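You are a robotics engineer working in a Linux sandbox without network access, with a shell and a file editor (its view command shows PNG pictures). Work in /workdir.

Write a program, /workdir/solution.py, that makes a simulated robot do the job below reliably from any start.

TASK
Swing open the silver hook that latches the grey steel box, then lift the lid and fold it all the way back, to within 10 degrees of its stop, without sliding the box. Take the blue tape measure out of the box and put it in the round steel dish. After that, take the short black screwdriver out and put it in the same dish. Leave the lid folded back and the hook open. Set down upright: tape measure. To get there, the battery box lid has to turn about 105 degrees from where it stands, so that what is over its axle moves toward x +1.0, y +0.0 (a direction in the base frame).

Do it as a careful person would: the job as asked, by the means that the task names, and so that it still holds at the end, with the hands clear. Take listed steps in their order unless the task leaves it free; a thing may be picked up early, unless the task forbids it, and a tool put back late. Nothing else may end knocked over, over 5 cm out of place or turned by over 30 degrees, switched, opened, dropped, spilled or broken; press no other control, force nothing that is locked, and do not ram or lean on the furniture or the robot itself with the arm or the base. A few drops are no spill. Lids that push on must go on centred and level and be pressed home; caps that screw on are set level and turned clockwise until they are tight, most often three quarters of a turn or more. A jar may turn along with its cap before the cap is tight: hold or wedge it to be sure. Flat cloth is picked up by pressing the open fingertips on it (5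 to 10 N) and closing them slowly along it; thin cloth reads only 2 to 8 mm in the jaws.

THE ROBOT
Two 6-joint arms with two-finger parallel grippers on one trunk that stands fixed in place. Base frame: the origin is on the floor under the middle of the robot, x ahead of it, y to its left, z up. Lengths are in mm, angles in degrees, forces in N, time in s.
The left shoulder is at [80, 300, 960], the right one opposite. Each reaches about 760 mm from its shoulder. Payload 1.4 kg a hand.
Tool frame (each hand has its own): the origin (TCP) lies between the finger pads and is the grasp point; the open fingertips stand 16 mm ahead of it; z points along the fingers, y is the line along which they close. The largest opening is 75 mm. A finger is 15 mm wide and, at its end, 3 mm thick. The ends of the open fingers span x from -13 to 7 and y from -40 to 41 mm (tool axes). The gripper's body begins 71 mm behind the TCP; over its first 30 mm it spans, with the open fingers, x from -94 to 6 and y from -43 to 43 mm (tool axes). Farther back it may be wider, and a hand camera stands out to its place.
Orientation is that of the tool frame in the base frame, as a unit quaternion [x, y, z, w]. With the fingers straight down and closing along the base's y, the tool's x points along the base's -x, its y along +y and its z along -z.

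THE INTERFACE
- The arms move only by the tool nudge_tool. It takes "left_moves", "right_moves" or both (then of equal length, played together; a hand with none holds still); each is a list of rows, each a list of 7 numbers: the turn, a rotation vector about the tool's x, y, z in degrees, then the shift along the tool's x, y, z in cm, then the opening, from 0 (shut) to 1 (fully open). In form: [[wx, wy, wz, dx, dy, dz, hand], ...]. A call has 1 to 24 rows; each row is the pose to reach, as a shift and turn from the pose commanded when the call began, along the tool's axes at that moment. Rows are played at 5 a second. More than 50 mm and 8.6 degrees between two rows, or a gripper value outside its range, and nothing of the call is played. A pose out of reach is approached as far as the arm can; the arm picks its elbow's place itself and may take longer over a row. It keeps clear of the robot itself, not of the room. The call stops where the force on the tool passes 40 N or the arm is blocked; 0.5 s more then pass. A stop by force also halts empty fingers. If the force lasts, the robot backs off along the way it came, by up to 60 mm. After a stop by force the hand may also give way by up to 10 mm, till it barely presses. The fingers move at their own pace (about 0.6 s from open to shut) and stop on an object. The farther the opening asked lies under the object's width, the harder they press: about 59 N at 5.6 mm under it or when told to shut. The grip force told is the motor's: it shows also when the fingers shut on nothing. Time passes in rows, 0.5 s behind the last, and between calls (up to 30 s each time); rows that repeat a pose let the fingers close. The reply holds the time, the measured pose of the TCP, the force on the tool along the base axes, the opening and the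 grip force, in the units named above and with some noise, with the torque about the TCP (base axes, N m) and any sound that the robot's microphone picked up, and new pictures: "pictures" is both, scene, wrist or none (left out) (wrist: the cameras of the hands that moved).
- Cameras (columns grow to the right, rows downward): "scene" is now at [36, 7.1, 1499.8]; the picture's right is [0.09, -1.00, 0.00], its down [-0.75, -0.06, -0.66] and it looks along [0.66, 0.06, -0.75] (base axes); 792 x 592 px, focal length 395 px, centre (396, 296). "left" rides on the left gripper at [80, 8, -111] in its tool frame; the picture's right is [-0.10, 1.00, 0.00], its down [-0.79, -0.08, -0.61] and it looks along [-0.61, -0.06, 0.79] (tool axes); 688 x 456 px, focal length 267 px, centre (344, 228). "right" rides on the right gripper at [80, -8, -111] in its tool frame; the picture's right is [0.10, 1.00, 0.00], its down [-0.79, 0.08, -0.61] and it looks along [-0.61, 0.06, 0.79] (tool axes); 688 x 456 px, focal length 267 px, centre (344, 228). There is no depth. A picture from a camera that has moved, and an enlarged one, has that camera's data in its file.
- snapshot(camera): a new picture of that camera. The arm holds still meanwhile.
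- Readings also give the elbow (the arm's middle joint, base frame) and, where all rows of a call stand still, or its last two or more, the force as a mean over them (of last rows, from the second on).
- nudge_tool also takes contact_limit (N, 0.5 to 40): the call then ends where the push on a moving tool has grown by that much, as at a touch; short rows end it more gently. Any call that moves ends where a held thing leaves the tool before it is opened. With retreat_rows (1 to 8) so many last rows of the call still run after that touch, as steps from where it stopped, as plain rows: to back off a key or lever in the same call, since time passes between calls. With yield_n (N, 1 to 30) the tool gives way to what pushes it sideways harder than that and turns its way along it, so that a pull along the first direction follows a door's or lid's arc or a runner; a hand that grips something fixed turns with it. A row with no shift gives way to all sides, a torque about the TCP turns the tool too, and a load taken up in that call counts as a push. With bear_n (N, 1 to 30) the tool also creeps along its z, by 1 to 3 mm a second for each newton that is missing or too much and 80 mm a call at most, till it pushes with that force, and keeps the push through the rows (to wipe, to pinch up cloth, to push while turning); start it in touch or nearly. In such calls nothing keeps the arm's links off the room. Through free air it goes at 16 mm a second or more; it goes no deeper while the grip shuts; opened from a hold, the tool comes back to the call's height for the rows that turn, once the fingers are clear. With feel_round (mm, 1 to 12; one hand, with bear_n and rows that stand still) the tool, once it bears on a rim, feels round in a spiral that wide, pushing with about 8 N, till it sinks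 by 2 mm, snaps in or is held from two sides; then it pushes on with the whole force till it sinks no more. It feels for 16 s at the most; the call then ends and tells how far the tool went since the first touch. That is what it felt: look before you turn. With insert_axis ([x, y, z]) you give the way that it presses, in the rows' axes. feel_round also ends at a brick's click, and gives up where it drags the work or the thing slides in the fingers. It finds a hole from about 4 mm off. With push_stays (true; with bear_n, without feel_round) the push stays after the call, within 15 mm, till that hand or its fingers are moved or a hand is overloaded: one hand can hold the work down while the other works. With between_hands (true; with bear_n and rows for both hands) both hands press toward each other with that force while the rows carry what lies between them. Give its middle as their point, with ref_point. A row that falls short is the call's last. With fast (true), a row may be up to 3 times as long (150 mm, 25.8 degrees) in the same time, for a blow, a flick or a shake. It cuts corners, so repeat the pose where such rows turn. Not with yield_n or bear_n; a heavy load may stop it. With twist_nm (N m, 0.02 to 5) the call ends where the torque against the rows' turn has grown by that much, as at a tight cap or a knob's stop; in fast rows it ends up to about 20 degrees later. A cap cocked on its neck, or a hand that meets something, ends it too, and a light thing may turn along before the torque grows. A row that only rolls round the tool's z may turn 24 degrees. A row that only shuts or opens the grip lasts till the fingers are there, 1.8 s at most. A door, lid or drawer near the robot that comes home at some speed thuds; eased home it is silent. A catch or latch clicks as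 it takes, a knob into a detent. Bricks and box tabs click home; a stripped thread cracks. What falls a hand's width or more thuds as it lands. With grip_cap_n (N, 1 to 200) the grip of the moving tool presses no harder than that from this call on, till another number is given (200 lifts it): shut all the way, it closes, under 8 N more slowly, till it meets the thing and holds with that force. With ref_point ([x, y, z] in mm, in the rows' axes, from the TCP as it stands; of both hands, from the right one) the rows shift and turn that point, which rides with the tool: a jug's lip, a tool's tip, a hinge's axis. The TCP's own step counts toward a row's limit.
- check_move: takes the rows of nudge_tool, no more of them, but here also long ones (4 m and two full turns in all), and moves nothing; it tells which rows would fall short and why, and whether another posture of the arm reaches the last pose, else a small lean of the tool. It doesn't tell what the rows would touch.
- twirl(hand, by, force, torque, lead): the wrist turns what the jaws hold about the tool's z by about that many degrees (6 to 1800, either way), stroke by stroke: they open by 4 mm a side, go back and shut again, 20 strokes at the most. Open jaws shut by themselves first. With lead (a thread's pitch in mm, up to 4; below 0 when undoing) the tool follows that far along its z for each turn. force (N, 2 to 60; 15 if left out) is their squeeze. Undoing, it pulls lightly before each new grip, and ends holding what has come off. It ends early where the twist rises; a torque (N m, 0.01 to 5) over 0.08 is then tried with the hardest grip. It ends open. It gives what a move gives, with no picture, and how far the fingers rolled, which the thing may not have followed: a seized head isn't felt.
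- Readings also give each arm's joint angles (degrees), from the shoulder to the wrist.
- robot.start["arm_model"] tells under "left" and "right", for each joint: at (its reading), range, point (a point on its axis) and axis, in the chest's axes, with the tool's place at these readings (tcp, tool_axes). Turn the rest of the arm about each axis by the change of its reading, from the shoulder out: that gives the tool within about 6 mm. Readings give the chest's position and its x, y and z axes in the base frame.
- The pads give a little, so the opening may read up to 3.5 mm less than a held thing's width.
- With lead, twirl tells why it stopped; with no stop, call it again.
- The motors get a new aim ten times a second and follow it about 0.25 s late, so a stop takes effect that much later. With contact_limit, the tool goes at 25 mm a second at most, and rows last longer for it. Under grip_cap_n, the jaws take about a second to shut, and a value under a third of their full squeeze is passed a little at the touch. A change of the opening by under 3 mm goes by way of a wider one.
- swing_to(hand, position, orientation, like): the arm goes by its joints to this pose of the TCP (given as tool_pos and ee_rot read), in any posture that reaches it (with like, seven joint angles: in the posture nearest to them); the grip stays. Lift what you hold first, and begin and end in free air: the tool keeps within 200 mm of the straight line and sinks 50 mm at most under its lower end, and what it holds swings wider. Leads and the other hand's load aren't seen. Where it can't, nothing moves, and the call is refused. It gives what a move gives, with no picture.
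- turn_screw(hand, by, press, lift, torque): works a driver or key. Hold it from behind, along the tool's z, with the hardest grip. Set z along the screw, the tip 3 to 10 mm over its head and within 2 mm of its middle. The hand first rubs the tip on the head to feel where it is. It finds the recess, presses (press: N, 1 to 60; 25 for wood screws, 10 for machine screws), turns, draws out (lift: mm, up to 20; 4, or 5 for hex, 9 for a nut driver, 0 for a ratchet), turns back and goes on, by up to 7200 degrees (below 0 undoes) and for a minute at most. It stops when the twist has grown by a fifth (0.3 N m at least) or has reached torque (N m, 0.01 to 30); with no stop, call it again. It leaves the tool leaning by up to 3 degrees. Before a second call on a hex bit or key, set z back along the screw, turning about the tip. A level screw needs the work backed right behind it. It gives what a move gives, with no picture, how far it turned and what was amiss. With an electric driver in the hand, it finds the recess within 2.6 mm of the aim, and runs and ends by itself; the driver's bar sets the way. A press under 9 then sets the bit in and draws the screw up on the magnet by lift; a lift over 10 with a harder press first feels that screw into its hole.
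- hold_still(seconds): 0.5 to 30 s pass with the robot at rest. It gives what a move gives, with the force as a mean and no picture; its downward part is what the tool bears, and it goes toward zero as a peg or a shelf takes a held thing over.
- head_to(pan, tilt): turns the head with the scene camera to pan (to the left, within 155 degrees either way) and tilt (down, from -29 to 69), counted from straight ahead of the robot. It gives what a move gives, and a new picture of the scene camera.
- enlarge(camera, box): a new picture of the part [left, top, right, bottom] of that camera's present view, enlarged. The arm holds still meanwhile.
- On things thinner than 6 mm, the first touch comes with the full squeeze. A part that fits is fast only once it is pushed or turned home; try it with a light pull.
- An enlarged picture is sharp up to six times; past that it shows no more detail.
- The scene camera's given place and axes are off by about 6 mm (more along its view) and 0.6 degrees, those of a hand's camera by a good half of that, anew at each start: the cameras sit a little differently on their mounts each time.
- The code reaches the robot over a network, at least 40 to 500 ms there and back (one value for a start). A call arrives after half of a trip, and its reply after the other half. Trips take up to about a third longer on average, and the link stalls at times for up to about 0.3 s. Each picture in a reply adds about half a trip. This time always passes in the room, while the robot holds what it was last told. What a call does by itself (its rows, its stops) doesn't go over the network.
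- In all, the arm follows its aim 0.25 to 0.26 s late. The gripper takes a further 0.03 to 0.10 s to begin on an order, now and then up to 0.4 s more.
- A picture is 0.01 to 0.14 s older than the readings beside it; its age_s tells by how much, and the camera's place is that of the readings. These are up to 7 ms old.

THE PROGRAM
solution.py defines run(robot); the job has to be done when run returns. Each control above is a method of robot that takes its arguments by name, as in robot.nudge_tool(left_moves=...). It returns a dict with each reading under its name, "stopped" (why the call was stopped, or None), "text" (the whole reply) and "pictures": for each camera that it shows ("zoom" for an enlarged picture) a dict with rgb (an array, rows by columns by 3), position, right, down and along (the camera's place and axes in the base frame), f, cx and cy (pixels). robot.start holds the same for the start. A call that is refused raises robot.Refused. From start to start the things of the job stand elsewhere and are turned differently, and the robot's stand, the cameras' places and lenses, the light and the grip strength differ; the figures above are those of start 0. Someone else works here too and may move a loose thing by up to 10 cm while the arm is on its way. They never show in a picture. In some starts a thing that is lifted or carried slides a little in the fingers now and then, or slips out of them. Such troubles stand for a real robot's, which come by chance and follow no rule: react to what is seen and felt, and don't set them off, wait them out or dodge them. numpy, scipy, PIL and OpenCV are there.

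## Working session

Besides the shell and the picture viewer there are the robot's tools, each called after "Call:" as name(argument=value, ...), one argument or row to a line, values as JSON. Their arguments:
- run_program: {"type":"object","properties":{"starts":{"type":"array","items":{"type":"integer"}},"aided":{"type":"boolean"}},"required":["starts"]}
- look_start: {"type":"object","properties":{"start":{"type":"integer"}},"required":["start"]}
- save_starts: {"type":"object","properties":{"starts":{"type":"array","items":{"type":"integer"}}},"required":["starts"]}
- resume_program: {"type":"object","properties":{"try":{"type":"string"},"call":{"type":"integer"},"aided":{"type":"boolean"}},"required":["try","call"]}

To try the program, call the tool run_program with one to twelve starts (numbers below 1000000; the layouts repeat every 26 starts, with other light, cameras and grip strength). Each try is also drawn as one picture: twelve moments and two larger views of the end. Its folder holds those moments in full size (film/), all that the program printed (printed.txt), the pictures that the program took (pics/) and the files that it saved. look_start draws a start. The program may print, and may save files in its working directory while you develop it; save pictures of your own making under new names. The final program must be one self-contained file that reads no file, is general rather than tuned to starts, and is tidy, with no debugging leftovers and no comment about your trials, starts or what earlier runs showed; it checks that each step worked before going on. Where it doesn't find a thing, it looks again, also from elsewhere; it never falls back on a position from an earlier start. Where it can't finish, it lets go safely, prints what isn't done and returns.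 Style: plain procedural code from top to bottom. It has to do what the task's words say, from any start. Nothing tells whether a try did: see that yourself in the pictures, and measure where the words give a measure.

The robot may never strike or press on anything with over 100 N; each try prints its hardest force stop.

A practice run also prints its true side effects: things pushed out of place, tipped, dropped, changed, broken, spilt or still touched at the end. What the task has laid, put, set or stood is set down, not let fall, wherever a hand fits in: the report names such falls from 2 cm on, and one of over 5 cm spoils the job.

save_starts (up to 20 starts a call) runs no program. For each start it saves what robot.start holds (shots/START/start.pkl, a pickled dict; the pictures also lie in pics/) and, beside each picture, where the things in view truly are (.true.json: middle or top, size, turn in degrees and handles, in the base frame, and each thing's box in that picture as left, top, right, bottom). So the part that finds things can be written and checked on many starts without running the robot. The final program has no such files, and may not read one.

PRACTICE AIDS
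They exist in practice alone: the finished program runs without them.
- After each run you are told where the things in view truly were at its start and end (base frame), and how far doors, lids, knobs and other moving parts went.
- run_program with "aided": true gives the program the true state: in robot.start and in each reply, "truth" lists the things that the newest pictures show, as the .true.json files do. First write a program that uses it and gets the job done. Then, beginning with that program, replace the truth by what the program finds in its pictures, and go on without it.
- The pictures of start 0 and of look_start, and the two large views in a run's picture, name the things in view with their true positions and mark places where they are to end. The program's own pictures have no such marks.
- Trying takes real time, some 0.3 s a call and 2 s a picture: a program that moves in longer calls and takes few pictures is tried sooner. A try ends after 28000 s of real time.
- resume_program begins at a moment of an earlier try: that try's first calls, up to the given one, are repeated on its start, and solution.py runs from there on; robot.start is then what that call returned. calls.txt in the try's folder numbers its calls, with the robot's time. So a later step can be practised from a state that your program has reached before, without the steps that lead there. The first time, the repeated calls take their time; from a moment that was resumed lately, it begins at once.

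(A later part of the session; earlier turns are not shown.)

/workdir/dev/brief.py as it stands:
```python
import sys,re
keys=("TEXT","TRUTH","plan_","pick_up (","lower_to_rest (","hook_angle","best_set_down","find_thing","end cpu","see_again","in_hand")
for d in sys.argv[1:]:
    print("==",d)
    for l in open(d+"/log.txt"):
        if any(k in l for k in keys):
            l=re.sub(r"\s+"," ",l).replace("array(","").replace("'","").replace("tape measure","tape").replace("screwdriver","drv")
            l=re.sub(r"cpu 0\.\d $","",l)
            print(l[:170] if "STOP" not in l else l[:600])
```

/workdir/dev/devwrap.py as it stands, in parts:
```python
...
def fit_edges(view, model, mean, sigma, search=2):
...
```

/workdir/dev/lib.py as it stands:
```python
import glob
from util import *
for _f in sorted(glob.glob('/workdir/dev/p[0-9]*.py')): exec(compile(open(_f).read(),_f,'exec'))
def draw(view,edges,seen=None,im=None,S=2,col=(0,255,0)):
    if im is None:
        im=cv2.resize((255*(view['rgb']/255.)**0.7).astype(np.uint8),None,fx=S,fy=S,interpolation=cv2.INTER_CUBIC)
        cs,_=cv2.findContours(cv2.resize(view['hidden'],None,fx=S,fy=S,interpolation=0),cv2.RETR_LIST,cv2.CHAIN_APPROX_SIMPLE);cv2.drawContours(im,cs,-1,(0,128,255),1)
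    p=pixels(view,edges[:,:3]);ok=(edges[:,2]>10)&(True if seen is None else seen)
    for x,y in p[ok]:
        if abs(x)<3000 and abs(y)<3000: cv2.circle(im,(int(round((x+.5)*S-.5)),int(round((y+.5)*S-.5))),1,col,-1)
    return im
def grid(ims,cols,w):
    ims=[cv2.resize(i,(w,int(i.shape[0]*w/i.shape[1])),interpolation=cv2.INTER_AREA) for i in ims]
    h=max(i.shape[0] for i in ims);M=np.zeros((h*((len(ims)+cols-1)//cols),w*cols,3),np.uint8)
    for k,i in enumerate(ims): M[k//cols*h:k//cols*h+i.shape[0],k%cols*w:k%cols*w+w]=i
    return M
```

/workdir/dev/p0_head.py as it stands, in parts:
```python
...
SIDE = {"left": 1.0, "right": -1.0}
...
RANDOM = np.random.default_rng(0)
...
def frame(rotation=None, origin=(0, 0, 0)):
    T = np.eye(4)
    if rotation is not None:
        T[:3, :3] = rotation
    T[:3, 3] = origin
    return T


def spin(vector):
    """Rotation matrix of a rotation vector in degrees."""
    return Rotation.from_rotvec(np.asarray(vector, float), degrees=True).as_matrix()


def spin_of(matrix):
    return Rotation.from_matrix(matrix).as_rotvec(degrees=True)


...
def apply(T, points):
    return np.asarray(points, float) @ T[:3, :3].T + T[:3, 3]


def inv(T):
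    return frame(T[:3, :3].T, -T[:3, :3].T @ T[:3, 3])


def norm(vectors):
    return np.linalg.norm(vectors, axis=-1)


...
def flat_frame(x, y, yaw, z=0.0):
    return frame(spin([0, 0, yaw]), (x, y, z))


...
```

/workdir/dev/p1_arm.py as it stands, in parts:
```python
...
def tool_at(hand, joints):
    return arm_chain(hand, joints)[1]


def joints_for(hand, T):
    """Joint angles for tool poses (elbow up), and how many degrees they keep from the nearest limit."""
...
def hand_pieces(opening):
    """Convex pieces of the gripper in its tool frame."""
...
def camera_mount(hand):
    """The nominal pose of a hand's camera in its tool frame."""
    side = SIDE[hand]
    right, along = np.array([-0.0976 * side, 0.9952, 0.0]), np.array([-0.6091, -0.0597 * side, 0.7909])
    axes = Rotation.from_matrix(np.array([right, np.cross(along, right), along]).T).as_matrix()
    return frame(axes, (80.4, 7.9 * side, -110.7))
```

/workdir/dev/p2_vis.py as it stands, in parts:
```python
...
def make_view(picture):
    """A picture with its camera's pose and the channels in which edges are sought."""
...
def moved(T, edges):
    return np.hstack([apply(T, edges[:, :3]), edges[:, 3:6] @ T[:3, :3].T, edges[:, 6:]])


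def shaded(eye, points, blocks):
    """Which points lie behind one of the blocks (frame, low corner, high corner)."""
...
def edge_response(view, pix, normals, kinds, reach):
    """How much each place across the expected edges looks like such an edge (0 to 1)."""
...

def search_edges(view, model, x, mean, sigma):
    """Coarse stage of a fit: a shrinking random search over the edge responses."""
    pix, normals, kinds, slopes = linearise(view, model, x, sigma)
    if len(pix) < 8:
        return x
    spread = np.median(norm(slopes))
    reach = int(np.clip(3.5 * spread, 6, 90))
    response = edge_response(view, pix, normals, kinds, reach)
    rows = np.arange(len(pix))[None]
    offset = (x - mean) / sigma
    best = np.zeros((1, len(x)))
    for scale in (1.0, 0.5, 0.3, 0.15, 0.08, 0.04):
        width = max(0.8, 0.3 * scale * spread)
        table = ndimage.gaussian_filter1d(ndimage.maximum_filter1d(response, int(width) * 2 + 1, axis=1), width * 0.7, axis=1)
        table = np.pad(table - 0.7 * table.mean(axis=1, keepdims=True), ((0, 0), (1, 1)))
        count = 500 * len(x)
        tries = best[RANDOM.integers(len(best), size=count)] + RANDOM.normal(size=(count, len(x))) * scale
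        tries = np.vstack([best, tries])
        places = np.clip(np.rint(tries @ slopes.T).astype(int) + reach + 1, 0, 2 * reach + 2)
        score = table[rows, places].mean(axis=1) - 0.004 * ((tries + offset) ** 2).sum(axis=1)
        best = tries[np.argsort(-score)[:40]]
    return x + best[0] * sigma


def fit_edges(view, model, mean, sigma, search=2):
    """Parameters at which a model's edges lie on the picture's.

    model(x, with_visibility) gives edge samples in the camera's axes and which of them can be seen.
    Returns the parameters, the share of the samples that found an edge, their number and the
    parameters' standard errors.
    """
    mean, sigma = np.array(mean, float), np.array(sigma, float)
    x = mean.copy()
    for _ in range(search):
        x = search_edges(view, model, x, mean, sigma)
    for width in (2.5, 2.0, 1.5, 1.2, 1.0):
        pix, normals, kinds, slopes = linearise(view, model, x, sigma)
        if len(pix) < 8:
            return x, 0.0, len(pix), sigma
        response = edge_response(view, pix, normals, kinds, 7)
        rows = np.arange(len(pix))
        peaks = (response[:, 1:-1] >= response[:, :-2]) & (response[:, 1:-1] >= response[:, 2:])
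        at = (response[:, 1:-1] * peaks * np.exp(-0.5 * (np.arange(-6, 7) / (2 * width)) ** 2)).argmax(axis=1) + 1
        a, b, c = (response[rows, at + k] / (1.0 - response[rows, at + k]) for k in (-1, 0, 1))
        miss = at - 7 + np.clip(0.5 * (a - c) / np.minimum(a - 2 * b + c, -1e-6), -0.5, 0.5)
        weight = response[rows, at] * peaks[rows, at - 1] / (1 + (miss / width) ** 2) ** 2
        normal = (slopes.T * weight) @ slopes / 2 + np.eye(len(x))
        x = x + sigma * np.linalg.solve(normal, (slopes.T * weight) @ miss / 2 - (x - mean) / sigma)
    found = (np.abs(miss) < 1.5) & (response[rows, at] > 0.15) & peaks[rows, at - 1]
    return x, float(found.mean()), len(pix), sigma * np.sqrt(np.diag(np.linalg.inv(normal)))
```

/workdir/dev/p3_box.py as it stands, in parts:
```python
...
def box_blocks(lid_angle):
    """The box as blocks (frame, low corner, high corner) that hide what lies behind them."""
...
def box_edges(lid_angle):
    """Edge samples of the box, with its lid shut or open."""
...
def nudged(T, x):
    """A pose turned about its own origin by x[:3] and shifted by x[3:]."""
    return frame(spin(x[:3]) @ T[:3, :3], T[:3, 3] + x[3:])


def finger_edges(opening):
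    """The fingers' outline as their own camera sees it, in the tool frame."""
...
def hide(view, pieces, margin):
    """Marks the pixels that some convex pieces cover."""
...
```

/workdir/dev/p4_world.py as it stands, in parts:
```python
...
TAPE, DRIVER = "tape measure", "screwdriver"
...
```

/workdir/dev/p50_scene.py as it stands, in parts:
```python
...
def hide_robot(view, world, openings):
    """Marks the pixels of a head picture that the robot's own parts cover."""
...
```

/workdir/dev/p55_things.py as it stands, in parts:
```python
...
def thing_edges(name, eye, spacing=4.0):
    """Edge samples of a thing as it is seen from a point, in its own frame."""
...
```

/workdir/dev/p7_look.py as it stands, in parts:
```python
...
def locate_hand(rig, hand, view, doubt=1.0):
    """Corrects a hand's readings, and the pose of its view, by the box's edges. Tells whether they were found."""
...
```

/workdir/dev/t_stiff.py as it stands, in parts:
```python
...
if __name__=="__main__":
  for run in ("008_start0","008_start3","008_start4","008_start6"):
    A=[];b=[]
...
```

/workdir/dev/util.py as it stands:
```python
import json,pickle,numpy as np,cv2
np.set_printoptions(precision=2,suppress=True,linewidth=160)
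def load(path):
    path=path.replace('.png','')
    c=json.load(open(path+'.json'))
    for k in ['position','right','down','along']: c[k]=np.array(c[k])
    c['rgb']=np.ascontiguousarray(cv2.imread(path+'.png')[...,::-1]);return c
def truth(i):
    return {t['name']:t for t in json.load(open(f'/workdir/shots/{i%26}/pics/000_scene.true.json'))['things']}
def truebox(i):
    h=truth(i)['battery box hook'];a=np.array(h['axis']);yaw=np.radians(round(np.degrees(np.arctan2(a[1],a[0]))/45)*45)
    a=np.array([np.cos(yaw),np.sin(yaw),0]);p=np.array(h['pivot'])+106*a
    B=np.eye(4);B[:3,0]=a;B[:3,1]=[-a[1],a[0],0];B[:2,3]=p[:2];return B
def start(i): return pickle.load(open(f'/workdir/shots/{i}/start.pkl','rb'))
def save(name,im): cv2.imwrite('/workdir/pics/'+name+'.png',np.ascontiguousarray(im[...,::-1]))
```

```bash
cd /workdir/dev; cat > replay.py <<'E'
from lib import *
import os
def views(run):
    d=pickle.load(open(f"/workdir/runs/{run}/dev.pkl","rb"))["views"]
    fs=sorted(f for f in glob.glob(f"/workdir/runs/{run}/pics/*.png") if not os.path.basename(f).startswith("000"))
    assert len(fs)==len(d),(len(fs),len(d))
    return [dict(n=v[0],pose=v[1],world=v[2],bias=v[3],mount=v[4],read=v[5],width=v[6],head_error=v[7],truth=v[8],file=f,cam=f.split("_")[-1][:-4]) for v,f in zip(d,fs)]
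def rig_of(v,held=None):
    return dict(world=v["world"],bias=dict(v["bias"]),mount=dict(v["mount"]),read=dict(v["read"]),width=v["width"],head_error=v["head_error"],held={h:held for h in SIDE})
def view_from(v):
    w=make_view(load(v["file"]));w["pose"]=v["pose"]
    if v["cam"] in SIDE:
        h=v["cam"];hide(w,[apply(nudged(v["read"][h],v["bias"][h]),p) for p in hand_pieces(v["width"][h])],3)
    else: hide_robot(w,v["world"],v["width"])
    return w
E
python3 - <<'E'
from replay import *
V=views("008_start3")
for v in V:
    if v["cam"]=="left" and v["width"]["left"]>70:
        edges=finger_edges(v["width"]["left"])
        x,share,_,_=fit_edges(make_view(load(v["file"])),lambda x,_:(moved(inv(nudged(camera_mount("left"),x)),edges),True),np.zeros(6),[0.35,0.35,0.35,2.8,1.8,2.8],search=3)
        print(v["n"],x,share,joints_for("left",v["read"]["left"])[0],v["world"]["box"][:2,3])
E
cat ../runs/008_start3/calls.txt | sed -n '78,92p' | cut -c1-100
```

```text
16 [ 0.12  0.05  0.05  7.44 -0.62  0.18] 0.9871794871794872 [ 44.99  32.3   89.29  26.96 117.03  37.78] [612.9   -2.74]
32 [ 0.11  0.1   0.04  7.55 -0.62 -0.32] 0.9871794871794872 [ 44.57  38.07  81.14  34.13 116.3   36.91] [612.9   -2.74]
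35 [ 0.11  0.07  0.06  7.5  -0.61 -0.03] 1.0 [ 31.95  20.13 106.06  21.42 109.53  24.75] [612.9   -2.74]
58 [ 0.13  0.04  0.05  7.52 -0.59  0.08] 1.0 [ 32.6   21.17 105.37  20.38 109.86  24.83] [612.92  -2.96]
81 [ 0.1   0.09  0.08  7.26 -0.61  0.24] 0.9871794871794872 [ 32.76  22.02 104.95  21.57 110.28  25.71] [612.9   -2.96]
78 152.5 s nudge_tool
79 158.1 s nudge_tool
80 161.1 s nudge_tool
81 161.2 s snapshot
82 163.2 s nudge_tool
83 167.2 s nudge_tool
84 168.2 s nudge_tool
85 168.3 s snapshot
86 169.5 s nudge_tool
87 170.9 s nudge_tool
88 171.7 s nudge_tool
89 172.5 s nudge_tool
90 173.3 s nudge_tool
91 174.1 s nudge_tool
92 174.9 s nudge_tool
```

```bash
cd /workdir/dev; cat >> replay.py <<'E'
def overlay(v,bias=None,S=1,things=()):
    w=view_from(v);world=v["world"]
    if bias is not None: w["pose"]=nudged(v["read"][v["cam"]],bias)@v["mount"][v["cam"]]
    e=box_edges(world["lid"]);cam=inv(world["box"])@w["pose"]
    im=draw(w,moved(inv(cam),e),~shaded(cam[:3,3],e[:,:3],box_blocks(world["lid"])),S=S)
    for name,P in things:
        im=draw(w,moved(inv(w["pose"])@P,thing_edges(name,apply(inv(P),w["pose"][:3,3]))),None,im,S,(255,0,0))
    return im
E
python3 - <<'E'
from replay import *
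V={v["n"]:v for v in views("008_start3")}
save("m",grid([overlay(V[58],np.array([-2,-2.6,1,-2.3,-8.8,6.9])),overlay(V[81],np.array([-2,-6,0.9,-10.4,-9.6,4.1]))],2,688))
print(V[81]["bias"],V[58]["bias"])
for k in range(4):
  for n in (58,81):
    r=rig_of(V[n]);print(n,locate_hand(r,"left",view_from(V[n])),r["bias"]["left"])
E
```

```text
{'left': array([ -2.66,  -2.94,   0.63, -12.07,  -3.12,   7.56]), 'right': array([0., 0., 0., 0., 0., 0.])} {'left': array([ -2.45,  -2.49,   0.86, -10.53,  -3.32,   7.69]), 'right': array([0., 0., 0., 0., 0., 0.])}
58 True [-2.03 -2.61  0.99 -2.32 -8.8   6.88]
81 True [ -1.98  -5.97   1.19 -10.32 -10.21   4.06]
58 True [-2.01 -2.6   1.01 -2.4  -8.91  6.96]
81 True [ -1.98  -5.98   1.32 -10.15 -10.1    4.03]
58 True [-2.01 -2.6   1.01 -2.38 -8.88  6.95]
81 True [ -2.02  -5.95   0.94 -10.43  -9.68   4.11]
58 True [-2.02 -2.61  1.   -2.35 -8.84  6.91]
81 True [ -2.    -5.97   1.06 -10.32  -9.58   4.06]
```

View /workdir/pics/m.png

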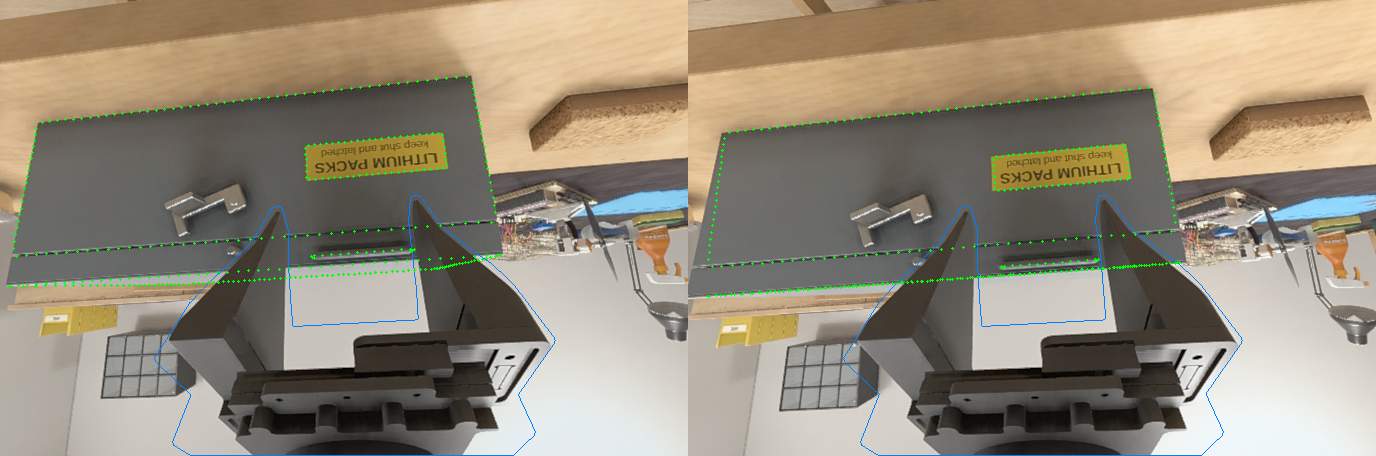

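```bash
cd /workdir/dev; python3 - <<'E'
from replay import *
V={v["n"]:v for v in views("008_start3")}
v=V[81];w=view_from(v);world=v["world"]
edges,blocks=box_edges(0),box_blocks(0)
def model(x,vis):
    camera=inv(world["box"])@nudged(v["read"]["left"],x)@v["mount"]["left"]
    return moved(inv(camera),edges),vis and ~shaded(camera[:3,3],edges[:,:3],blocks)
for s in (0,1):
    print(fit_edges(w,model,[-2,-2.6,1,-2.3,-8.8,6.9],np.repeat([3,7.],3)*(0.3 if s else 1),s))
x=fit_edges(w,model,[-2,-2.6,1,-2.3,-8.8,6.9],np.repeat([3,7.],3),0)[0]
save("m",overlay(v,x,2)[100:640,:1100])
E
```

```text
(array([-2.04, -2.67,  1.06, -2.03, -8.3 ,  6.65]), 0.993006993006993, 286, array([0.08, 0.15, 0.12, 0.49, 0.5 , 0.26]))
(array([-2.05, -2.68,  1.06, -2.04, -8.3 ,  6.64]), 0.993006993006993, 286, array([0.08, 0.14, 0.11, 0.47, 0.48, 0.26]))
```

View /workdir/pics/m.png

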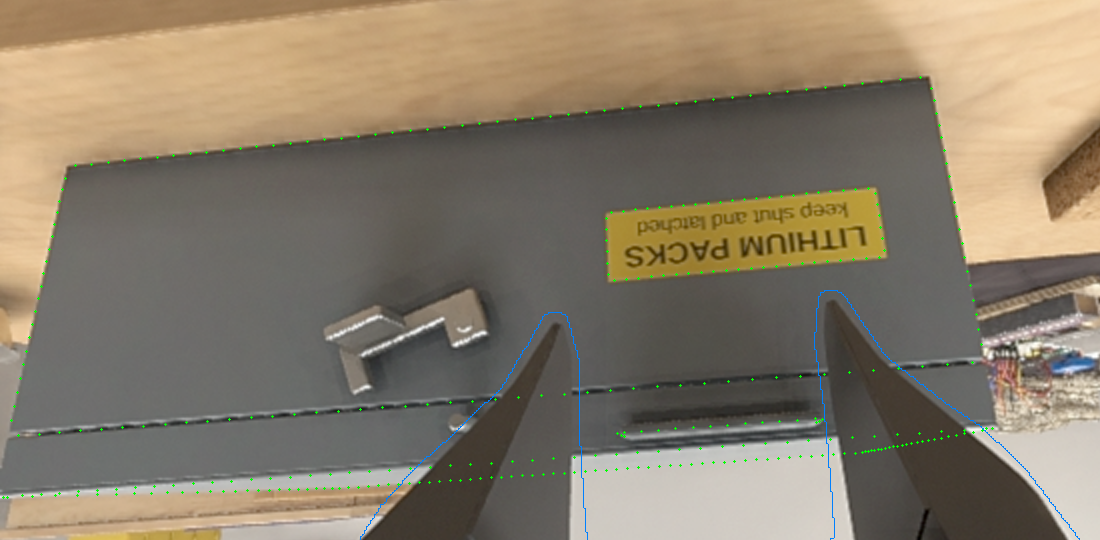

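```bash
cd /workdir/dev; cat >> replay.py <<'E'
def true_things(v):
    T={t["name"]:t for t in v["truth"] or []};out={}
    B=v["world"]["box"]
    return {TAPE:B@flat_frame(-11,-50,-90,764),DRIVER:B@flat_frame(-10,60,-90,764)}
E
python3 - <<'E'
from replay import *
ims=[]
for run,ns,name in (("008_start4",(91,),DRIVER),("008_start3",(143,151),DRIVER),("008_start6",(78,87),TAPE),("008_start6",(146,),DRIVER)):
    V={v["n"]:v for v in views(run)}
    for n in ns:
        v=V[n];r=rig_of(v);ok=locate_hand(r,v["cam"],view_from(v));print(run,n,ok,r["bias"][v["cam"]],v["bias"][v["cam"]])
        ims.append(overlay(v,r["bias"][v["cam"]],1,[(name,true_things(v)[name])]))
save("m",grid(ims,3,560))
E
grep -h "^\[\(91\) " ../runs/008_start4/log.txt | cut -c1-130;grep -h "^\[\(143\|151\) " ../runs/008_start3/log.txt | grep "fit " | cut -c1-130; grep -h "^\[\(78\|87\|146\) " ../runs/008_start6/log.txt | grep -v "^.*fit_thing.*0\.[0-4]" | cut -c1-130
```

```text
008_start4 91 True [  0.26  -1.61  -3.01 -10.63 -10.19   4.89] [ -2.58  -1.38  -1.78 -11.   -12.52   3.27]
008_start3 143 True [ 0.13 -2.35  0.57  0.07 -3.13  1.07] [ 1.27 -0.26  0.93  0.78 -2.36 -0.87]
008_start3 151 True [ 0.15 -2.33  0.56 -0.58 -1.62  0.73] [ 0.12 -2.31  0.62  0.13 -3.35  1.17]
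008_start6 78 True [ 2.25  1.08 -1.99  1.48 -5.18 -1.27] [ 2.2   0.34 -2.49 -1.15 -4.63 -1.32]
008_start6 87 True [ 2.38  1.11 -2.16  3.24 -7.08 -1.41] [ 2.04  0.33 -2.87 -1.12 -4.25 -1.54]
008_start6 146 False [ 0.29  1.61 -2.8   1.16 -6.25 -0.12] [ 0.29  1.61 -2.8   1.16 -6.25 -0.12]
[91 178s]   hand_view  cpu 0.0
[91 178s]   fit locate_hand [  0.3  -1.6  -3.  -10.5 -10.2   4.9] share 0.94 n 289 se [0.1 0.1 0.1 0.7 0.7 0.1]
[91 178s]   fit_thing ('scre', array([-10.5,  58.2, 764. , -90.4]), 0.57) cpu 0.1
[91 178s]   fit_thing ('scre', array([ 42.6, 165.6, 764.2, 167.7]), 0.51) cpu 0.1
[91 178s]   fit_thing ('scre', array([ 86.6, 153.8, 764.1, -14.5]), 0.22) cpu 0.1
[91 178s]   fit_thing ('scre', array([-64.5, 160.6, 764.1,  24.8]), 0.59) cpu 0.1
[91 178s]   fit_thing ('scre', array([ -99.7,  136.3,  763.6, -155.8]), 0.45) cpu 0.1
[91 178s]   fit_thing ('scre', array([   3.8,  177.7,  764.3, -174.6]), 0.36) cpu 0.1
[91 178s]   fit_thing ('scre', array([ 45.8, 178.2, 764.3,  -5.1]), 0.39) cpu 0.1
[91 178s]   fit_thing ('scre', array([ -65.9,  126.2,  763.7, -154. ]), 0.39) cpu 0.1
[91 178s]   fit_thing ('scre', array([-27.9, 148.3, 763.7,  42.2]), 0.43) cpu 0.1
[91 178s]   find_thing ('screwdriver', None) cpu 1.7
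[91 178s]   see_again ('screwdriver', None) cpu 1.7
[91 178s]   pick_up (False, 'screwdriver') cpu 2.5
[91 178s]   free_path 4 cpu 0.8
[143 278s]   fit locate_hand [ 0.1 -2.3  0.6  0.1 -3.4  1.2] share 0.82 n 285 se [0.1 0.1 0.1 0.3 1.  0.3]
[151 316s]   fit locate_hand [ 0.2 -2.3  0.6 -0.5 -2.3  0.9] share 0.85 n 285 se [0.1 0.1 0.1 0.3 0.8 0.2]
[78 142s]   hand_view  cpu 0.0
[78 142s]   fit locate_hand [ 2.2  1.  -2.   0.8 -4.4 -1.3] share 0.95 n 107 se [0.2 0.1 0.3 1.4 1.5 0.1]
[78 142s]   find_thing ('tape measure', array([ -7.7, -66.7, 764. ,  83.9])) cpu 1.5
[78 142s]   see_again ('tape measure', array([ -7.7, -66.7, 764. ,  83.9])) cpu 1.6
[78 142s]   pick_up (False, 'tape measure') cpu 2.6
[78 142s]   plan_move {'hand': 'right', 'score': -3.1, 'option': [180.0, 30.0, -6.0, 0.0], 'rest': False} cpu 0.8
[87 154s]   hand_view  cpu 0.0
[87 154s]   fit locate_hand [ 2.   0.8 -2.8  0.1 -4.  -1.2] share 0.86 n 115 se [0.2 0.1 0.3 1.4 1.4 0.1]
[87 154s]   find_thing ('tape measure', None) cpu 1.6
[87 154s]   see_again ('tape measure', None) cpu 1.7
[87 154s]   pick_up (False, 'tape measure') cpu 2.4
[87 154s]   free_path 3 cpu 0.1
[146 259s]   hand_view  cpu 0.0
[146 259s]   fit locate_hand [ 0.3  1.6 -2.8  1.2 -6.3 -0.1] share 0.00 n 0 se [3. 3. 3. 7. 7. 7.]
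[146 259s]   fit locate_hand [ 0.3  1.6 -2.8  1.2 -6.3 -0.1] share 0.00 n 0 se [3. 3. 3. 7. 7. 7.]
[146 259s]   fit locate_hand [ 0.3  1.6 -2.8  1.2 -6.3 -0.1] share 0.00 n 0 se [ 4.8  4.8  4.8 11.2 11.2 11.2]
[146 259s]   find_thing ('screwdriver', None) cpu 0.1
[146 259s]   see_again ('screwdriver', None) cpu 0.1
[146 259s]   pick_up (False, 'screwdriver') cpu 0.5
[146 259s]   free_path 2 cpu 0.0
```

View /workdir/pics/m.png

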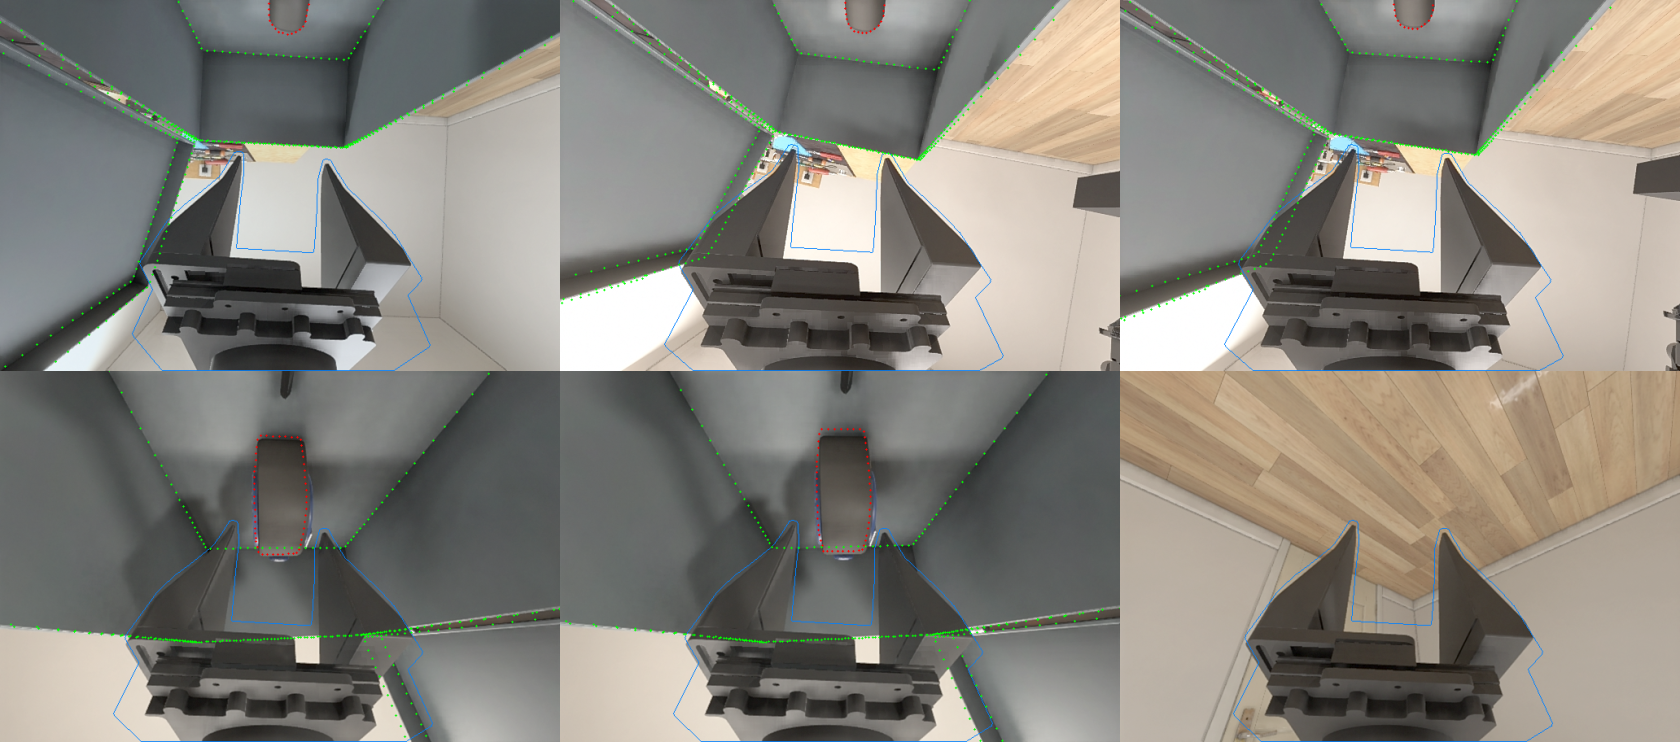

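```bash
cd /workdir/runs; awk -F'[][ ]' '$2>=120 && $2<=154' 008_start6/log.txt | grep " lag \|TEXT\|free_path" | sed 's/  */ /g' | cut -c1-150
```

```text
[120 214s] set_fingers<pick_up r at [-105.7 -391.4 895.3] lag [ 0.3 0.2 -7. ] F [ 4.5 -6.3 0.5] w 57.5 0.1 
[120 214s] free_path 3 cpu 0.2
[121 219s] travel<pick_up r at [ -4.1 36.4 919.5] lag [ 6.8 -32.5 5.7] F [ 6.5 -0.4 1.7] w 57.5 0.1 
[122 219s] free_path 2 cpu 0.0
[123 222s] travel<pick_up r at [ 2.3 45.7 832.9] lag [ 12.2 -33.7 8.7] F [ 8.7 -0.6 0.9] w 57.5 0.0 
[124 222s] settle<pick_up r at [ -2. 56.2 830.2] lag [ 11.6 -32.2 8.3] F [-3.8 -0.7 0.5] w 57.5 0.0 
[125 223s] settle<pick_up r at [ 0.2 57. 831.8] lag [ 11.3 -32. 7.8] F [-8.9 0.2 -1. ] w 57.5 0.1 
[126 224s] settle<pick_up r at [ 0.8 54.2 831.6] lag [ 11.6 -31.2 7.9] F [-11.7 -0.5 -1.5] w 57.5 0.1 
[127 225s] settle<pick_up r at [ 1.6 56. 831.6] lag [ 12.6 -31.7 7.7] F [-8.3 -0.4 -0.4] w 57.5 0.0 
[128 226s] settle<pick_up r at [ -8.3 58.2 821.6] lag [ 11.8 -29.9 5. ] F [-7.4 -0.2 0.1] w 57.5 0.0 
[130 227s] settle<pick_up r at [ -3.7 54.9 822. ] lag [ 7.5 -30.8 3.3] F [-6.3 -0.2 -0.4] w 57.5 0.0 
[131 228s] settle<pick_up r at [ -1.8 56.4 823. ] lag [ 8.1 -31.8 -0.9] F [ 4.6 -0.3 -1.3] w 57.5 0.0 
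[132 229s] settle<pick_up r at [ -1.4 57.8 824. ] lag [ 8.6 -31.2 -0. ] F [-4.6 0. -1.1] w 57.5 0.0 
[133 230s] settle<pick_up r at [ -1.3 58.3 824.1] lag [ 8.8 -31.3 0. ] F [-3. -0.4 -1.5] w 57.5 0.1 
[134 231s] settle<pick_up r at [ -1.2 58.2 824.1] lag [ 8.8 -31.4 0. ] F [-2.3 0. -1.2] w 57.5 0.1 
[135 232s] glide<pick_up r at [ 5.1 55.6 802.9] lag [ 14. -27.4 9.5] F [ 6.8 -0. 1.6] w 57.6 0.3 
[136 233s] set_fingers<let_go r at [ 4.7 55.7 802.1] lag [ 13.6 -27.2 8.7] F [2.7 0.4 1.7] w 57.6 0.0 
[137 236s] glide<let_go r at [ 6.6 22.6 836.8] lag [ 4.1 -29.4 -5.1] F [-1.2 0.9 -2.4] w 57.5 0.1 
[138 237s] glide<let_go r at [ 3.7 18.4 892.6] lag [ 4.1 -28.4 -3.9] F [-2.1 0.3 -2.6] w 57.5 0.2 
[138 237s] free_path 3 cpu 0.1
[140 246s] travel<park r at [-801.8 5.5 1021.5] lag [-11.7 78.1 -24.5] F [ 0.9 0.8 -1. ] w 57.5 0.0 
[143 256s] set_fingers<pick_up r at [-801.6 5.9 1021.7] lag [-11.4 78.6 -24.3] F [-1.8 -1.3 -0.3] w 57.5 0.0 
[143 256s] free_path 2 cpu 0.0
[145 259s] travel<pick_up r at [-938.2 -90.5 970.7] lag [-927.6 -159. 56.9] F [ 9. 1.5 -3. ] w 57.5 0.0 
[146 259s] free_path 2 cpu 0.0
[148 264s] travel<park r at [-558.9 -246.6 1071.7] lag [ 231.3 -174. 25.7] F [-1. -3.9 3.2] w 57.5 0.0 
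[151 274s] set_fingers<pick_up r at [-559. -246.4 1071.5] lag [ 231.2 -173.8 25.5] F [ 0.2 -2.3 1.8] w 57.5 0.0 
[151 274s] free_path 2 cpu 0.0
[153 278s] travel<pick_up r at [-197.4 -321. 1025.3] lag [-186.9 -389.6 111.5] F [-7.3 10. -6.6] w 57.5 0.1 
[154 278s] free_path 2 cpu 0.0
```

```bash
cd /workdir/dev; python3 - <<'E'
import pickle,numpy as np
np.set_printoptions(precision=1,suppress=True,linewidth=200)
d=pickle.load(open("../runs/008_start6/dev.pkl","rb"))["log"]
k=[i for i,l in enumerate(d) if l[1]=="travel<pick_up"]
print(k)
for i in (k[-5]-1,k[-5],k[-4],k[-4]+1,k[-4]+5,k[-3]-2,k[-3]): print(d[i][1],"from",d[i][2],"cmd",d[i][3],"read",d[i][4])
s=pickle.load(open("../shots/6/start.pkl","rb"))
print([(j["range"]) for j in s["arm_model"]["right"]["joints"]] if "joints" in s["arm_model"]["right"] else s["arm_model"]["right"])
print([k for k in s if k not in("pictures",)])
E
```

```text
[51, 52, 55, 57, 58, 62, 63, 84, 85, 102, 105, 108]
set_fingers<pick_up from [ -5.   56.8  41.4  54.2  81.4 -20.4] cmd [ -5.1  55.8  41.9  53.9  81.2 -20.6] read [ -5.   56.5  42.1  53.5  81.3 -20.3]
travel<pick_up from [ -5.   56.6  41.9  53.6  81.4 -20.4] cmd [ 47.   60.6  26.8  93.4  71.8 -87.5] read [ 43.4  56.6  33.1  87.5  72.6 -82.5]
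travel<pick_up from [ 43.5  56.6  33.2  87.4  72.6 -82.4] cmd [ 48.1  53.6  60.8  64.3  71.3 -87.1] read [ 44.3  52.1  61.7  61.   72.1 -82.4]
settle<pick_up from [ 44.3  52.1  61.7  61.   72.2 -82.3] cmd [ 48.9  54.4  59.9  65.7  70.5 -88.1] read [ 45.4  52.2  62.   61.5  71.5 -82.9]
settle<pick_up from [ 45.4  53.   60.3  62.5  71.8 -83.2] cmd [ 48.9  54.4  61.2  65.7  70.3 -88.1] read [ 45.4  53.   62.6  62.   70.9 -83.2]
travel<park from [ 41.3  47.6  56.3  68.   72.3 -78.7] cmd [-120.    8.   80.   78.   90.   -0.] read [-134.7    8.4   85.1   74.8   87.6   -7.1]
travel<pick_up from [-134.8    8.3   85.2   74.8   87.7   -7. ] cmd [ 47.   51.3  44.6  82.6  71.4 -88.2] read [-123.5   50.7   32.6   87.5   81.8  -31.7]
{'at': [-0.07, 26.66, 0.0, 93.02, 60.34, 90.37, -0.35], 'range': [[-148.0, 173.0], [-88.0, 118.0], [0.0, 0.0], [2.0, 175.0], [-88.0, 88.0], [2.0, 178.0], [-118.0, 118.0]], 'point': [[60.0, -300.0, -40.9], [80.0, -300.0, 0.0], [80.0, -300.0, 0.0], [198.5, -300.1, 235.9], [441.0, -300.4, 166.7], [480.5, -300.5, 92.7], [441.0, -300.7, 57.4]], 'axis': [[0.0, 0.0, 1.0], [0.0011, 1.0, 0.0], [0.0, 0.0, 0.0], [0.0011, 1.0, 0.0], [0.0011, 1.0, 0.0], [-1.0, 0.0011, 0.0003], [-0.0003, -0.0065, -1.0]], 'slides': [False, False, False, False, False, False, False], 'tcp': [396.9, -301.7, -73.5], 'tool_axes': [[-1.0, -0.005, 0.0004], [-0.005, 1.0, -0.0065], [-0.0003, -0.0065, -1.0]]}
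['stopped', 'text', 'time', 'left_tool_pos', 'left_ee_rot', 'left_ft_force', 'left_torque', 'left_grip_width', 'left_gripper_force', 'left_joint angles', 'left_elbow', 'right_tool_pos', 'right_ee_rot', 'right_ft_force', 'right_torque', 'right_grip_width', 'right_gripper_force', 'right_joint angles', 'right_elbow', 'chest position', 'chest axes', 'head pan, tilt', 'arm_model']
```

```bash
cd /workdir/dev; cat > t_bias.py <<'E'
from replay import *
from scipy.optimize import least_squares
out={}
for run in ("007_start1","008_start0","008_start3","008_start4","008_start6"):
    B0=truebox(int(run.split("start")[1]));rows=[]
    for v in views(run):
        h=v["cam"]
        if h not in SIDE: continue
        if run=="008_start6" and v["world"]["lid"]: continue
        w=view_from(v);world=v["world"];edges,blocks=box_edges(world["lid"]),box_blocks(world["lid"])
        def model(x,vis):
            camera=inv(world["box"])@nudged(v["read"][h],x)@v["mount"][h]
            return moved(inv(camera),edges),vis and ~shaded(camera[:3,3],edges[:,:3],blocks)
        fits=[fit_edges(w,model,m,np.repeat([3,7.],3),s) for m in (v["bias"][h],np.zeros(6)) for s in (0,1,2)]
        x,share,n,se=max(fits,key=lambda f:f[1])
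        x,share,n,se=max([(x,share,n,se),fit_edges(w,model,x,np.repeat([3,7.],3),0)],key=lambda f:f[1])
        true=B0@inv(world["box"])@nudged(v["read"][h],x)
        rows.append((h,v["n"],v["read"][h],true,share,n,se,x,[round(f[1],2) for f in fits]))
    out[run]=rows
pickle.dump(out,open("/tmp/bias.pkl","wb"))
E
time python3 t_bias.py; python3 - <<'E'
from replay import *
from scipy.optimize import least_squares
np.set_printoptions(precision=1)
out=pickle.load(open("/tmp/bias.pkl","rb"))
for run,rows in out.items():
  for h in SIDE:
    R=[r for r in rows if r[0]==h and r[4]>0.85 and r[5]>100]
    if len(R)<5: continue
    def diff(A,B): return np.r_[spin_of(A[:3,:3]@B[:3,:3].T),A[:3,3]-B[:3,3]]
    Q=[joints_for(h,r[2])[0] for r in R]
    def res(x): return np.array([diff(r[3],tool_at(h,q+x[:6])@frame(spin(x[6:9]),x[9:])) for r,q in zip(R,Q)])
    s=least_squares(lambda x:np.r_[(res(x)*[3,3,3,1,1,1]).ravel(),x*0.3],np.zeros(12))
    raw=np.array([diff(r[3],r[2]) for r in R])
    print(run,h,len(R),"x",s.x,"raw std",raw.std(0),"res",res(s.x).std(0))
    if run=="008_start0":
        for r,q,d in zip(R,Q,raw): print("   ",r[1],q.round(),d,r[8])
E
```

```text
007_start1 right 11 x [-0.4 -0.1  0.8 -0.2 -0.9  0.5 -0.2 -0.2  0.4 -0.6  0.1 -1.3] raw std [0.3 0.7 0.5 0.7 1.6 1.7] res [0.2 0.3 0.2 0.8 0.8 1.1]
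008_start0 left 11 x [ 0.6 -0.7  2.3 -3.2  1.2  1.4  0.2 -0.5 -1.2 -1.3 -0.3 -6.9] raw std [1.  1.1 0.4 4.  2.4 3. ] res [0.7 1.  0.4 3.  2.  2.8]
    16 [ 12.  -4. 138.   6.  98.   9.] [-1.3 -4.7  2.2 -8.1 -1.5  5.2] [0.16, 0.88, 0.87, 0.16, 0.88, 0.87]
    20 [ 13.  -2. 157. -34. 100. -15.] [-2.1 -3.6  1.4 -7.7 -1.8  7.7] [0.96, 0.98, 0.98, 0.25, 0.99, 0.98]
    32 [ 15.   2. 134.  10.  99.   9.] [-1.1 -3.3  2.  -4.5 -3.   5.5] [0.94, 0.99, 0.99, 0.28, 0.99, 0.99]
    35 [-10.  -3. 134.  12.  84. -10.] [-0.6 -2.3  2.  -3.   0.3  6.1] [0.98, 0.98, 0.99, 0.23, 0.98, 0.98]
    39 [-31.  21. 159. -67.  50.  74.] [ -1.5  -4.    0.9 -12.1   2.6   9.2] [0.85, 0.97, 0.97, 0.2, 0.97, 0.97]
    62 [  5.  51.  66.  57.  60. -85.] [ 1.4 -1.4  2.5 -3.1 -0.9  1.5] [0.82, 0.87, 0.85, 0.7, 0.87, 0.87]
    69 [38. 54. 36. 63. 91.  5.] [-0.7 -2.2  2.1 -6.1 -4.6 -0.9] [0.34, 0.89, 0.86, 0.57, 0.92, 0.91]
    71 [37. 58. 50. 46. 91.  5.] [-0.7 -1.5  2.1 -4.8 -6.   1.2] [0.66, 0.98, 0.95, 0.43, 0.97, 0.99]
    82 [37. 57. 40. 57. 91.  4.] [-0.7 -1.1  2.4 -0.4 -4.5  1.3] [0.77, 0.96, 0.98, 0.38, 0.97, 0.97]
    85 [ -1.  59.  29.  88. 110.  75.] [ 0.4 -3.1  1.9  0.6 -1.   2.1] [0.42, 0.89, 0.89, 0.42, 0.88, 0.89]
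    87 [ -1.  57.  55.  66. 110.  75.] [ 0.4 -2.9  1.8  2.2 -0.1  2.2] [0.9, 0.86, 0.88, 0.58, 0.9, 0.86]
008_start3 left 9 x [  0.8   0.2   1.1  -4.1   0.7  -0.3  -0.7  -0.3  -1.6   4.7   2.6 -11.5] raw std [0.3 1.  0.4 5.2 3.  1.4] res [0.5 1.1 0.4 2.5 0.9 1.2]
008_start4 left 5 x [-1.6 -0.1  0.2  2.9 -1.5 -0.7  0.1 -0.7 -0.3  0.9  1.4  6.3] raw std [0.7 1.  0.5 4.6 3.8 2.8] res [0.9 1.  0.6 3.  3.4 2. ]
008_start4 right 12 x [ 0.8 -0.2  0.8 -2.   2.   1.8  0.8 -0.3 -0.4  1.6  2.9 -8.5] raw std [0.9 0.3 0.3 2.2 4.  1.1] res [0.2 0.1 0.2 1.  1.6 1.2]
008_start6 right 7 x [-1.6 -0.5  0.3  0.1 -2.7  0.7  0.5 -0.5  0.3  1.2  0.5 -1.5] raw std [0.7 0.7 0.5 1.1 1.6 1.2] res [0.5 0.5 0.2 1.1 1.5 1.1]
real	1m45.484s
user	2m3.081s
sys	0m3.818s
```

```bash
cd /workdir/dev
python3 - <<'E'
def sub(f,a,b):
    s=open(f).read(); assert s.count(a)==1,(f,a,s.count(a)); open(f,'w').write(s.replace(a,b))
sub('p2_vis.py','def search_edges(view, model, x, mean, sigma):\n    """Coarse stage of a fit: a shrinking random search over the edge responses."""','def search_edges(view, model, x, mean, sigma, ceiling):\n    """Coarse stage of a fit: a shrinking random search over the edge responses, which count up to a ceiling."""')
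sub('p2_vis.py','    response = edge_response(view, pix, normals, kinds, reach)\n    rows = np.arange(len(pix))[None]','    response = edge_response(view, pix, normals, kinds, reach)\n    response = response / np.maximum(ndimage.maximum_filter1d(response, 5, axis=1), ceiling)\n    rows = np.arange(len(pix))[None]')
sub('p2_vis.py','def fit_edges(view, model, mean, sigma, search=2):','def fit_edges(view, model, mean, sigma, search=2, ceiling=1.0):')
sub('p2_vis.py','x = search_edges(view, model, x, mean, sigma)','x = search_edges(view, model, x, mean, sigma, ceiling)')
E
cat > t_fit2.py <<'E'
from replay import *
import time
out=pickle.load(open("/tmp/bias.pkl","rb"));res={}
for run,rows in out.items():
    V={v["n"]:v for v in views(run)}
    for r in rows:
        v=V[r[1]];h=r[0];w=view_from(v);world=v["world"];edges,blocks=box_edges(world["lid"]),box_blocks(world["lid"])
        if r[5]<40: continue
        def model(x,vis):
            camera=inv(world["box"])@nudged(v["read"][h],x)@v["mount"][h]
            return moved(inv(camera),edges),vis and ~shaded(camera[:3,3],edges[:,:3],blocks)
        m=r[7]+RANDOM.normal(size=6)*np.repeat([1.5,5],3)
        for c in (1.0,0.4,0.25):
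            x,share,n,se=fit_edges(w,model,m,np.repeat([3,7.],3),2,c)
            res.setdefault(c,[]).append((share-r[4],norm(x[3:]-r[7][3:])))
for c,a in res.items():
    a=np.array(a);print(c,len(a),"worse>.03",(a[:,0]<-.03).sum(),"better",(a[:,0]>.03).sum(),"err>3",(a[:,1]>3).sum(),"err>6",(a[:,1]>6).sum())
A=np.array(list(res.values()));k=A[...,0].argmax(0);b=A[k,np.arange(len(k))];print("best of 3",(b[:,0]<-.03).sum(),(b[:,1]>3).sum(),(b[:,1]>6).sum())
E
time OMP_NUM_THREADS=1 OPENBLAS_NUM_THREADS=1 python3 t_fit2.py
```

```text
1.0 67 worse>.03 5 better 0 err>3 3 err>6 2
0.4 67 worse>.03 3 better 2 err>3 5 err>6 3
0.25 67 worse>.03 5 better 4 err>3 7 err>6 2
best of 3 0 8 3
real	1m19.567s
user	1m0.835s
sys	0m3.124s
```

```bash
cd /workdir/dev; cat >> t_fit2.py <<'E'
E
python3 - <<'E'
s=open('t_fit2.py').read()
s=s.replace("            res.setdefault","            if norm(x[3:]-r[7][3:])>3: print(run,r[1],c,'ref %.2f now %.2f n %d'%(r[4],share,n),x-r[7],'se',se[3:])\n            res.setdefault")
s=s.replace("for c in (1.0,0.4,0.25)","for c in (1.0,0.3)")
open('t_fit2.py','w').write(s)
E
OMP_NUM_THREADS=1 OPENBLAS_NUM_THREADS=1 python3 t_fit2.py
```

```text
007_start1 77 1.0 ref 0.87 now 0.89 n 230 [ 0.36 -0.09  0.22 -0.3  -3.83 -0.03] se [0.42 1.86 0.28]
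007_start1 77 0.3 ref 0.87 now 0.89 n 232 [ 0.38 -0.1   0.24 -0.32 -4.04 -0.03] se [0.42 1.85 0.28]
007_start1 149 1.0 ref 1.00 now 0.98 n 41 [ 1.22 -0.02  0.04  0.13 -1.18 -4.29] se [3.58 2.88 5.55]
007_start1 149 0.3 ref 1.00 now 1.00 n 42 [ 1.17  0.02  0.32  1.08 -1.92 -3.54] se [2.96 2.58 5.01]
007_start1 168 1.0 ref 0.73 now 0.74 n 216 [ 0.73 -0.09  0.04 -0.02 -0.87 -3.06] se [0.65 1.3  2.68]
007_start1 168 0.3 ref 0.73 now 0.74 n 216 [ 0.77 -0.08  0.04 -0.   -0.92 -3.23] se [0.63 1.28 2.62]
008_start0 16 0.3 ref 0.88 now 0.96 n 285 [0.02 2.06 0.03 4.72 0.45 2.07] se [0.27 0.6  0.25]
008_start0 69 0.3 ref 0.92 now 0.92 n 177 [ 0.1   0.76  0.27  1.28 -1.06  3.83] se [1.06 0.36 1.13]
008_start3 58 1.0 ref 0.99 now 0.88 n 294 [  0.    -4.07  -0.23 -10.56  -1.9   -3.18] se [0.53 0.73 0.22]
008_start3 113 1.0 ref 0.84 now 0.84 n 143 [ 0.15  0.05 -0.15 -0.02  3.92 -0.1 ] se [0.26 7.   0.39]
008_start3 113 0.3 ref 0.84 now 0.85 n 144 [-0.01  0.2  -0.15  0.18  3.92  0.21] se [0.27 7.   0.39]
008_start4 16 0.3 ref 0.86 now 0.96 n 257 [ 1.73  1.79  0.03  4.01 -3.17  2.68] se [0.47 0.48 0.3 ]
008_start4 34 0.3 ref 0.85 now 0.98 n 270 [ 2.75  2.79  0.29  7.65 -5.8   4.08] se [0.45 0.53 0.28]
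008_start4 64 1.0 ref 0.88 now 0.88 n 372 [ 0.08 -0.14  0.05 -2.54 -2.25  0.16] se [0.34 0.25 0.18]
008_start4 64 0.3 ref 0.88 now 0.88 n 372 [ 0.09 -0.14  0.06 -2.63 -2.33  0.17] se [0.33 0.23 0.18]
008_start4 67 0.3 ref 0.89 now 0.84 n 215 [ 0.43  0.21 -0.16  8.77  7.28 -0.26] se [2.14 1.84 0.12]
008_start4 143 1.0 ref 0.89 now 0.88 n 384 [ 0.05  0.04  0.07  5.36  3.84 -0.17] se [2.47 1.8  0.39]
008_start6 16 0.3 ref 0.87 now 0.98 n 268 [-1.69  1.59 -0.09  3.    3.97  2.63] se [0.53 0.46 0.29]
1.0 67 worse>.03 6 better 0 err>3 7 err>6 2
0.3 67 worse>.03 6 better 4 err>3 11 err>6 2
best of 3 4 11 2
```

```bash
cd /workdir/dev; cat p[0-9]*.py > ../solution.py; cat >> ../solution.py <<'E'

def run(robot):
    hand = "right"
    def show(r, tag):
        print(tag, r.get("stopped"), r["time"], r["right_tool_pos"], r["right_joint angles"], " | ".join(l for l in r["text"].split("\n") if not l.startswith(("left_", "right_", "time", "chest", "head pan"))), [k for k in r if not k.startswith(("left_", "right_"))])
        return r
    def sync(r):
        try:
            return show(robot.swing_to(hand=hand, position=r["right_tool_pos"], orientation=r["right_ee_rot"], like=r["right_joint angles"]), "swing")
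        except robot.Refused as e:
            print("refused", e)
    r = robot.start
    sync(r)
    r = show(robot.nudge_tool(right_moves=[[0, 0, 0, 0, 0, -3 * k, 1] for k in range(1, 9)], pictures="none"), "up")
    sync(r)
    rows = [[0, -6 * k, 0, 0, 0, 0, 1] for k in range(1, 8)]
    print(robot.check_move(right_moves=rows))
    r = show(robot.nudge_tool(right_moves=rows, pictures="none"), "turn")
    rows = [[0, 6 * k, 0, 0, 0, 0, 1] for k in range(1, 12)]
    print(robot.check_move(right_moves=rows)["text"])
    r = show(robot.nudge_tool(right_moves=rows, pictures="none"), "turn back")
E
```

```text
(no output)
```

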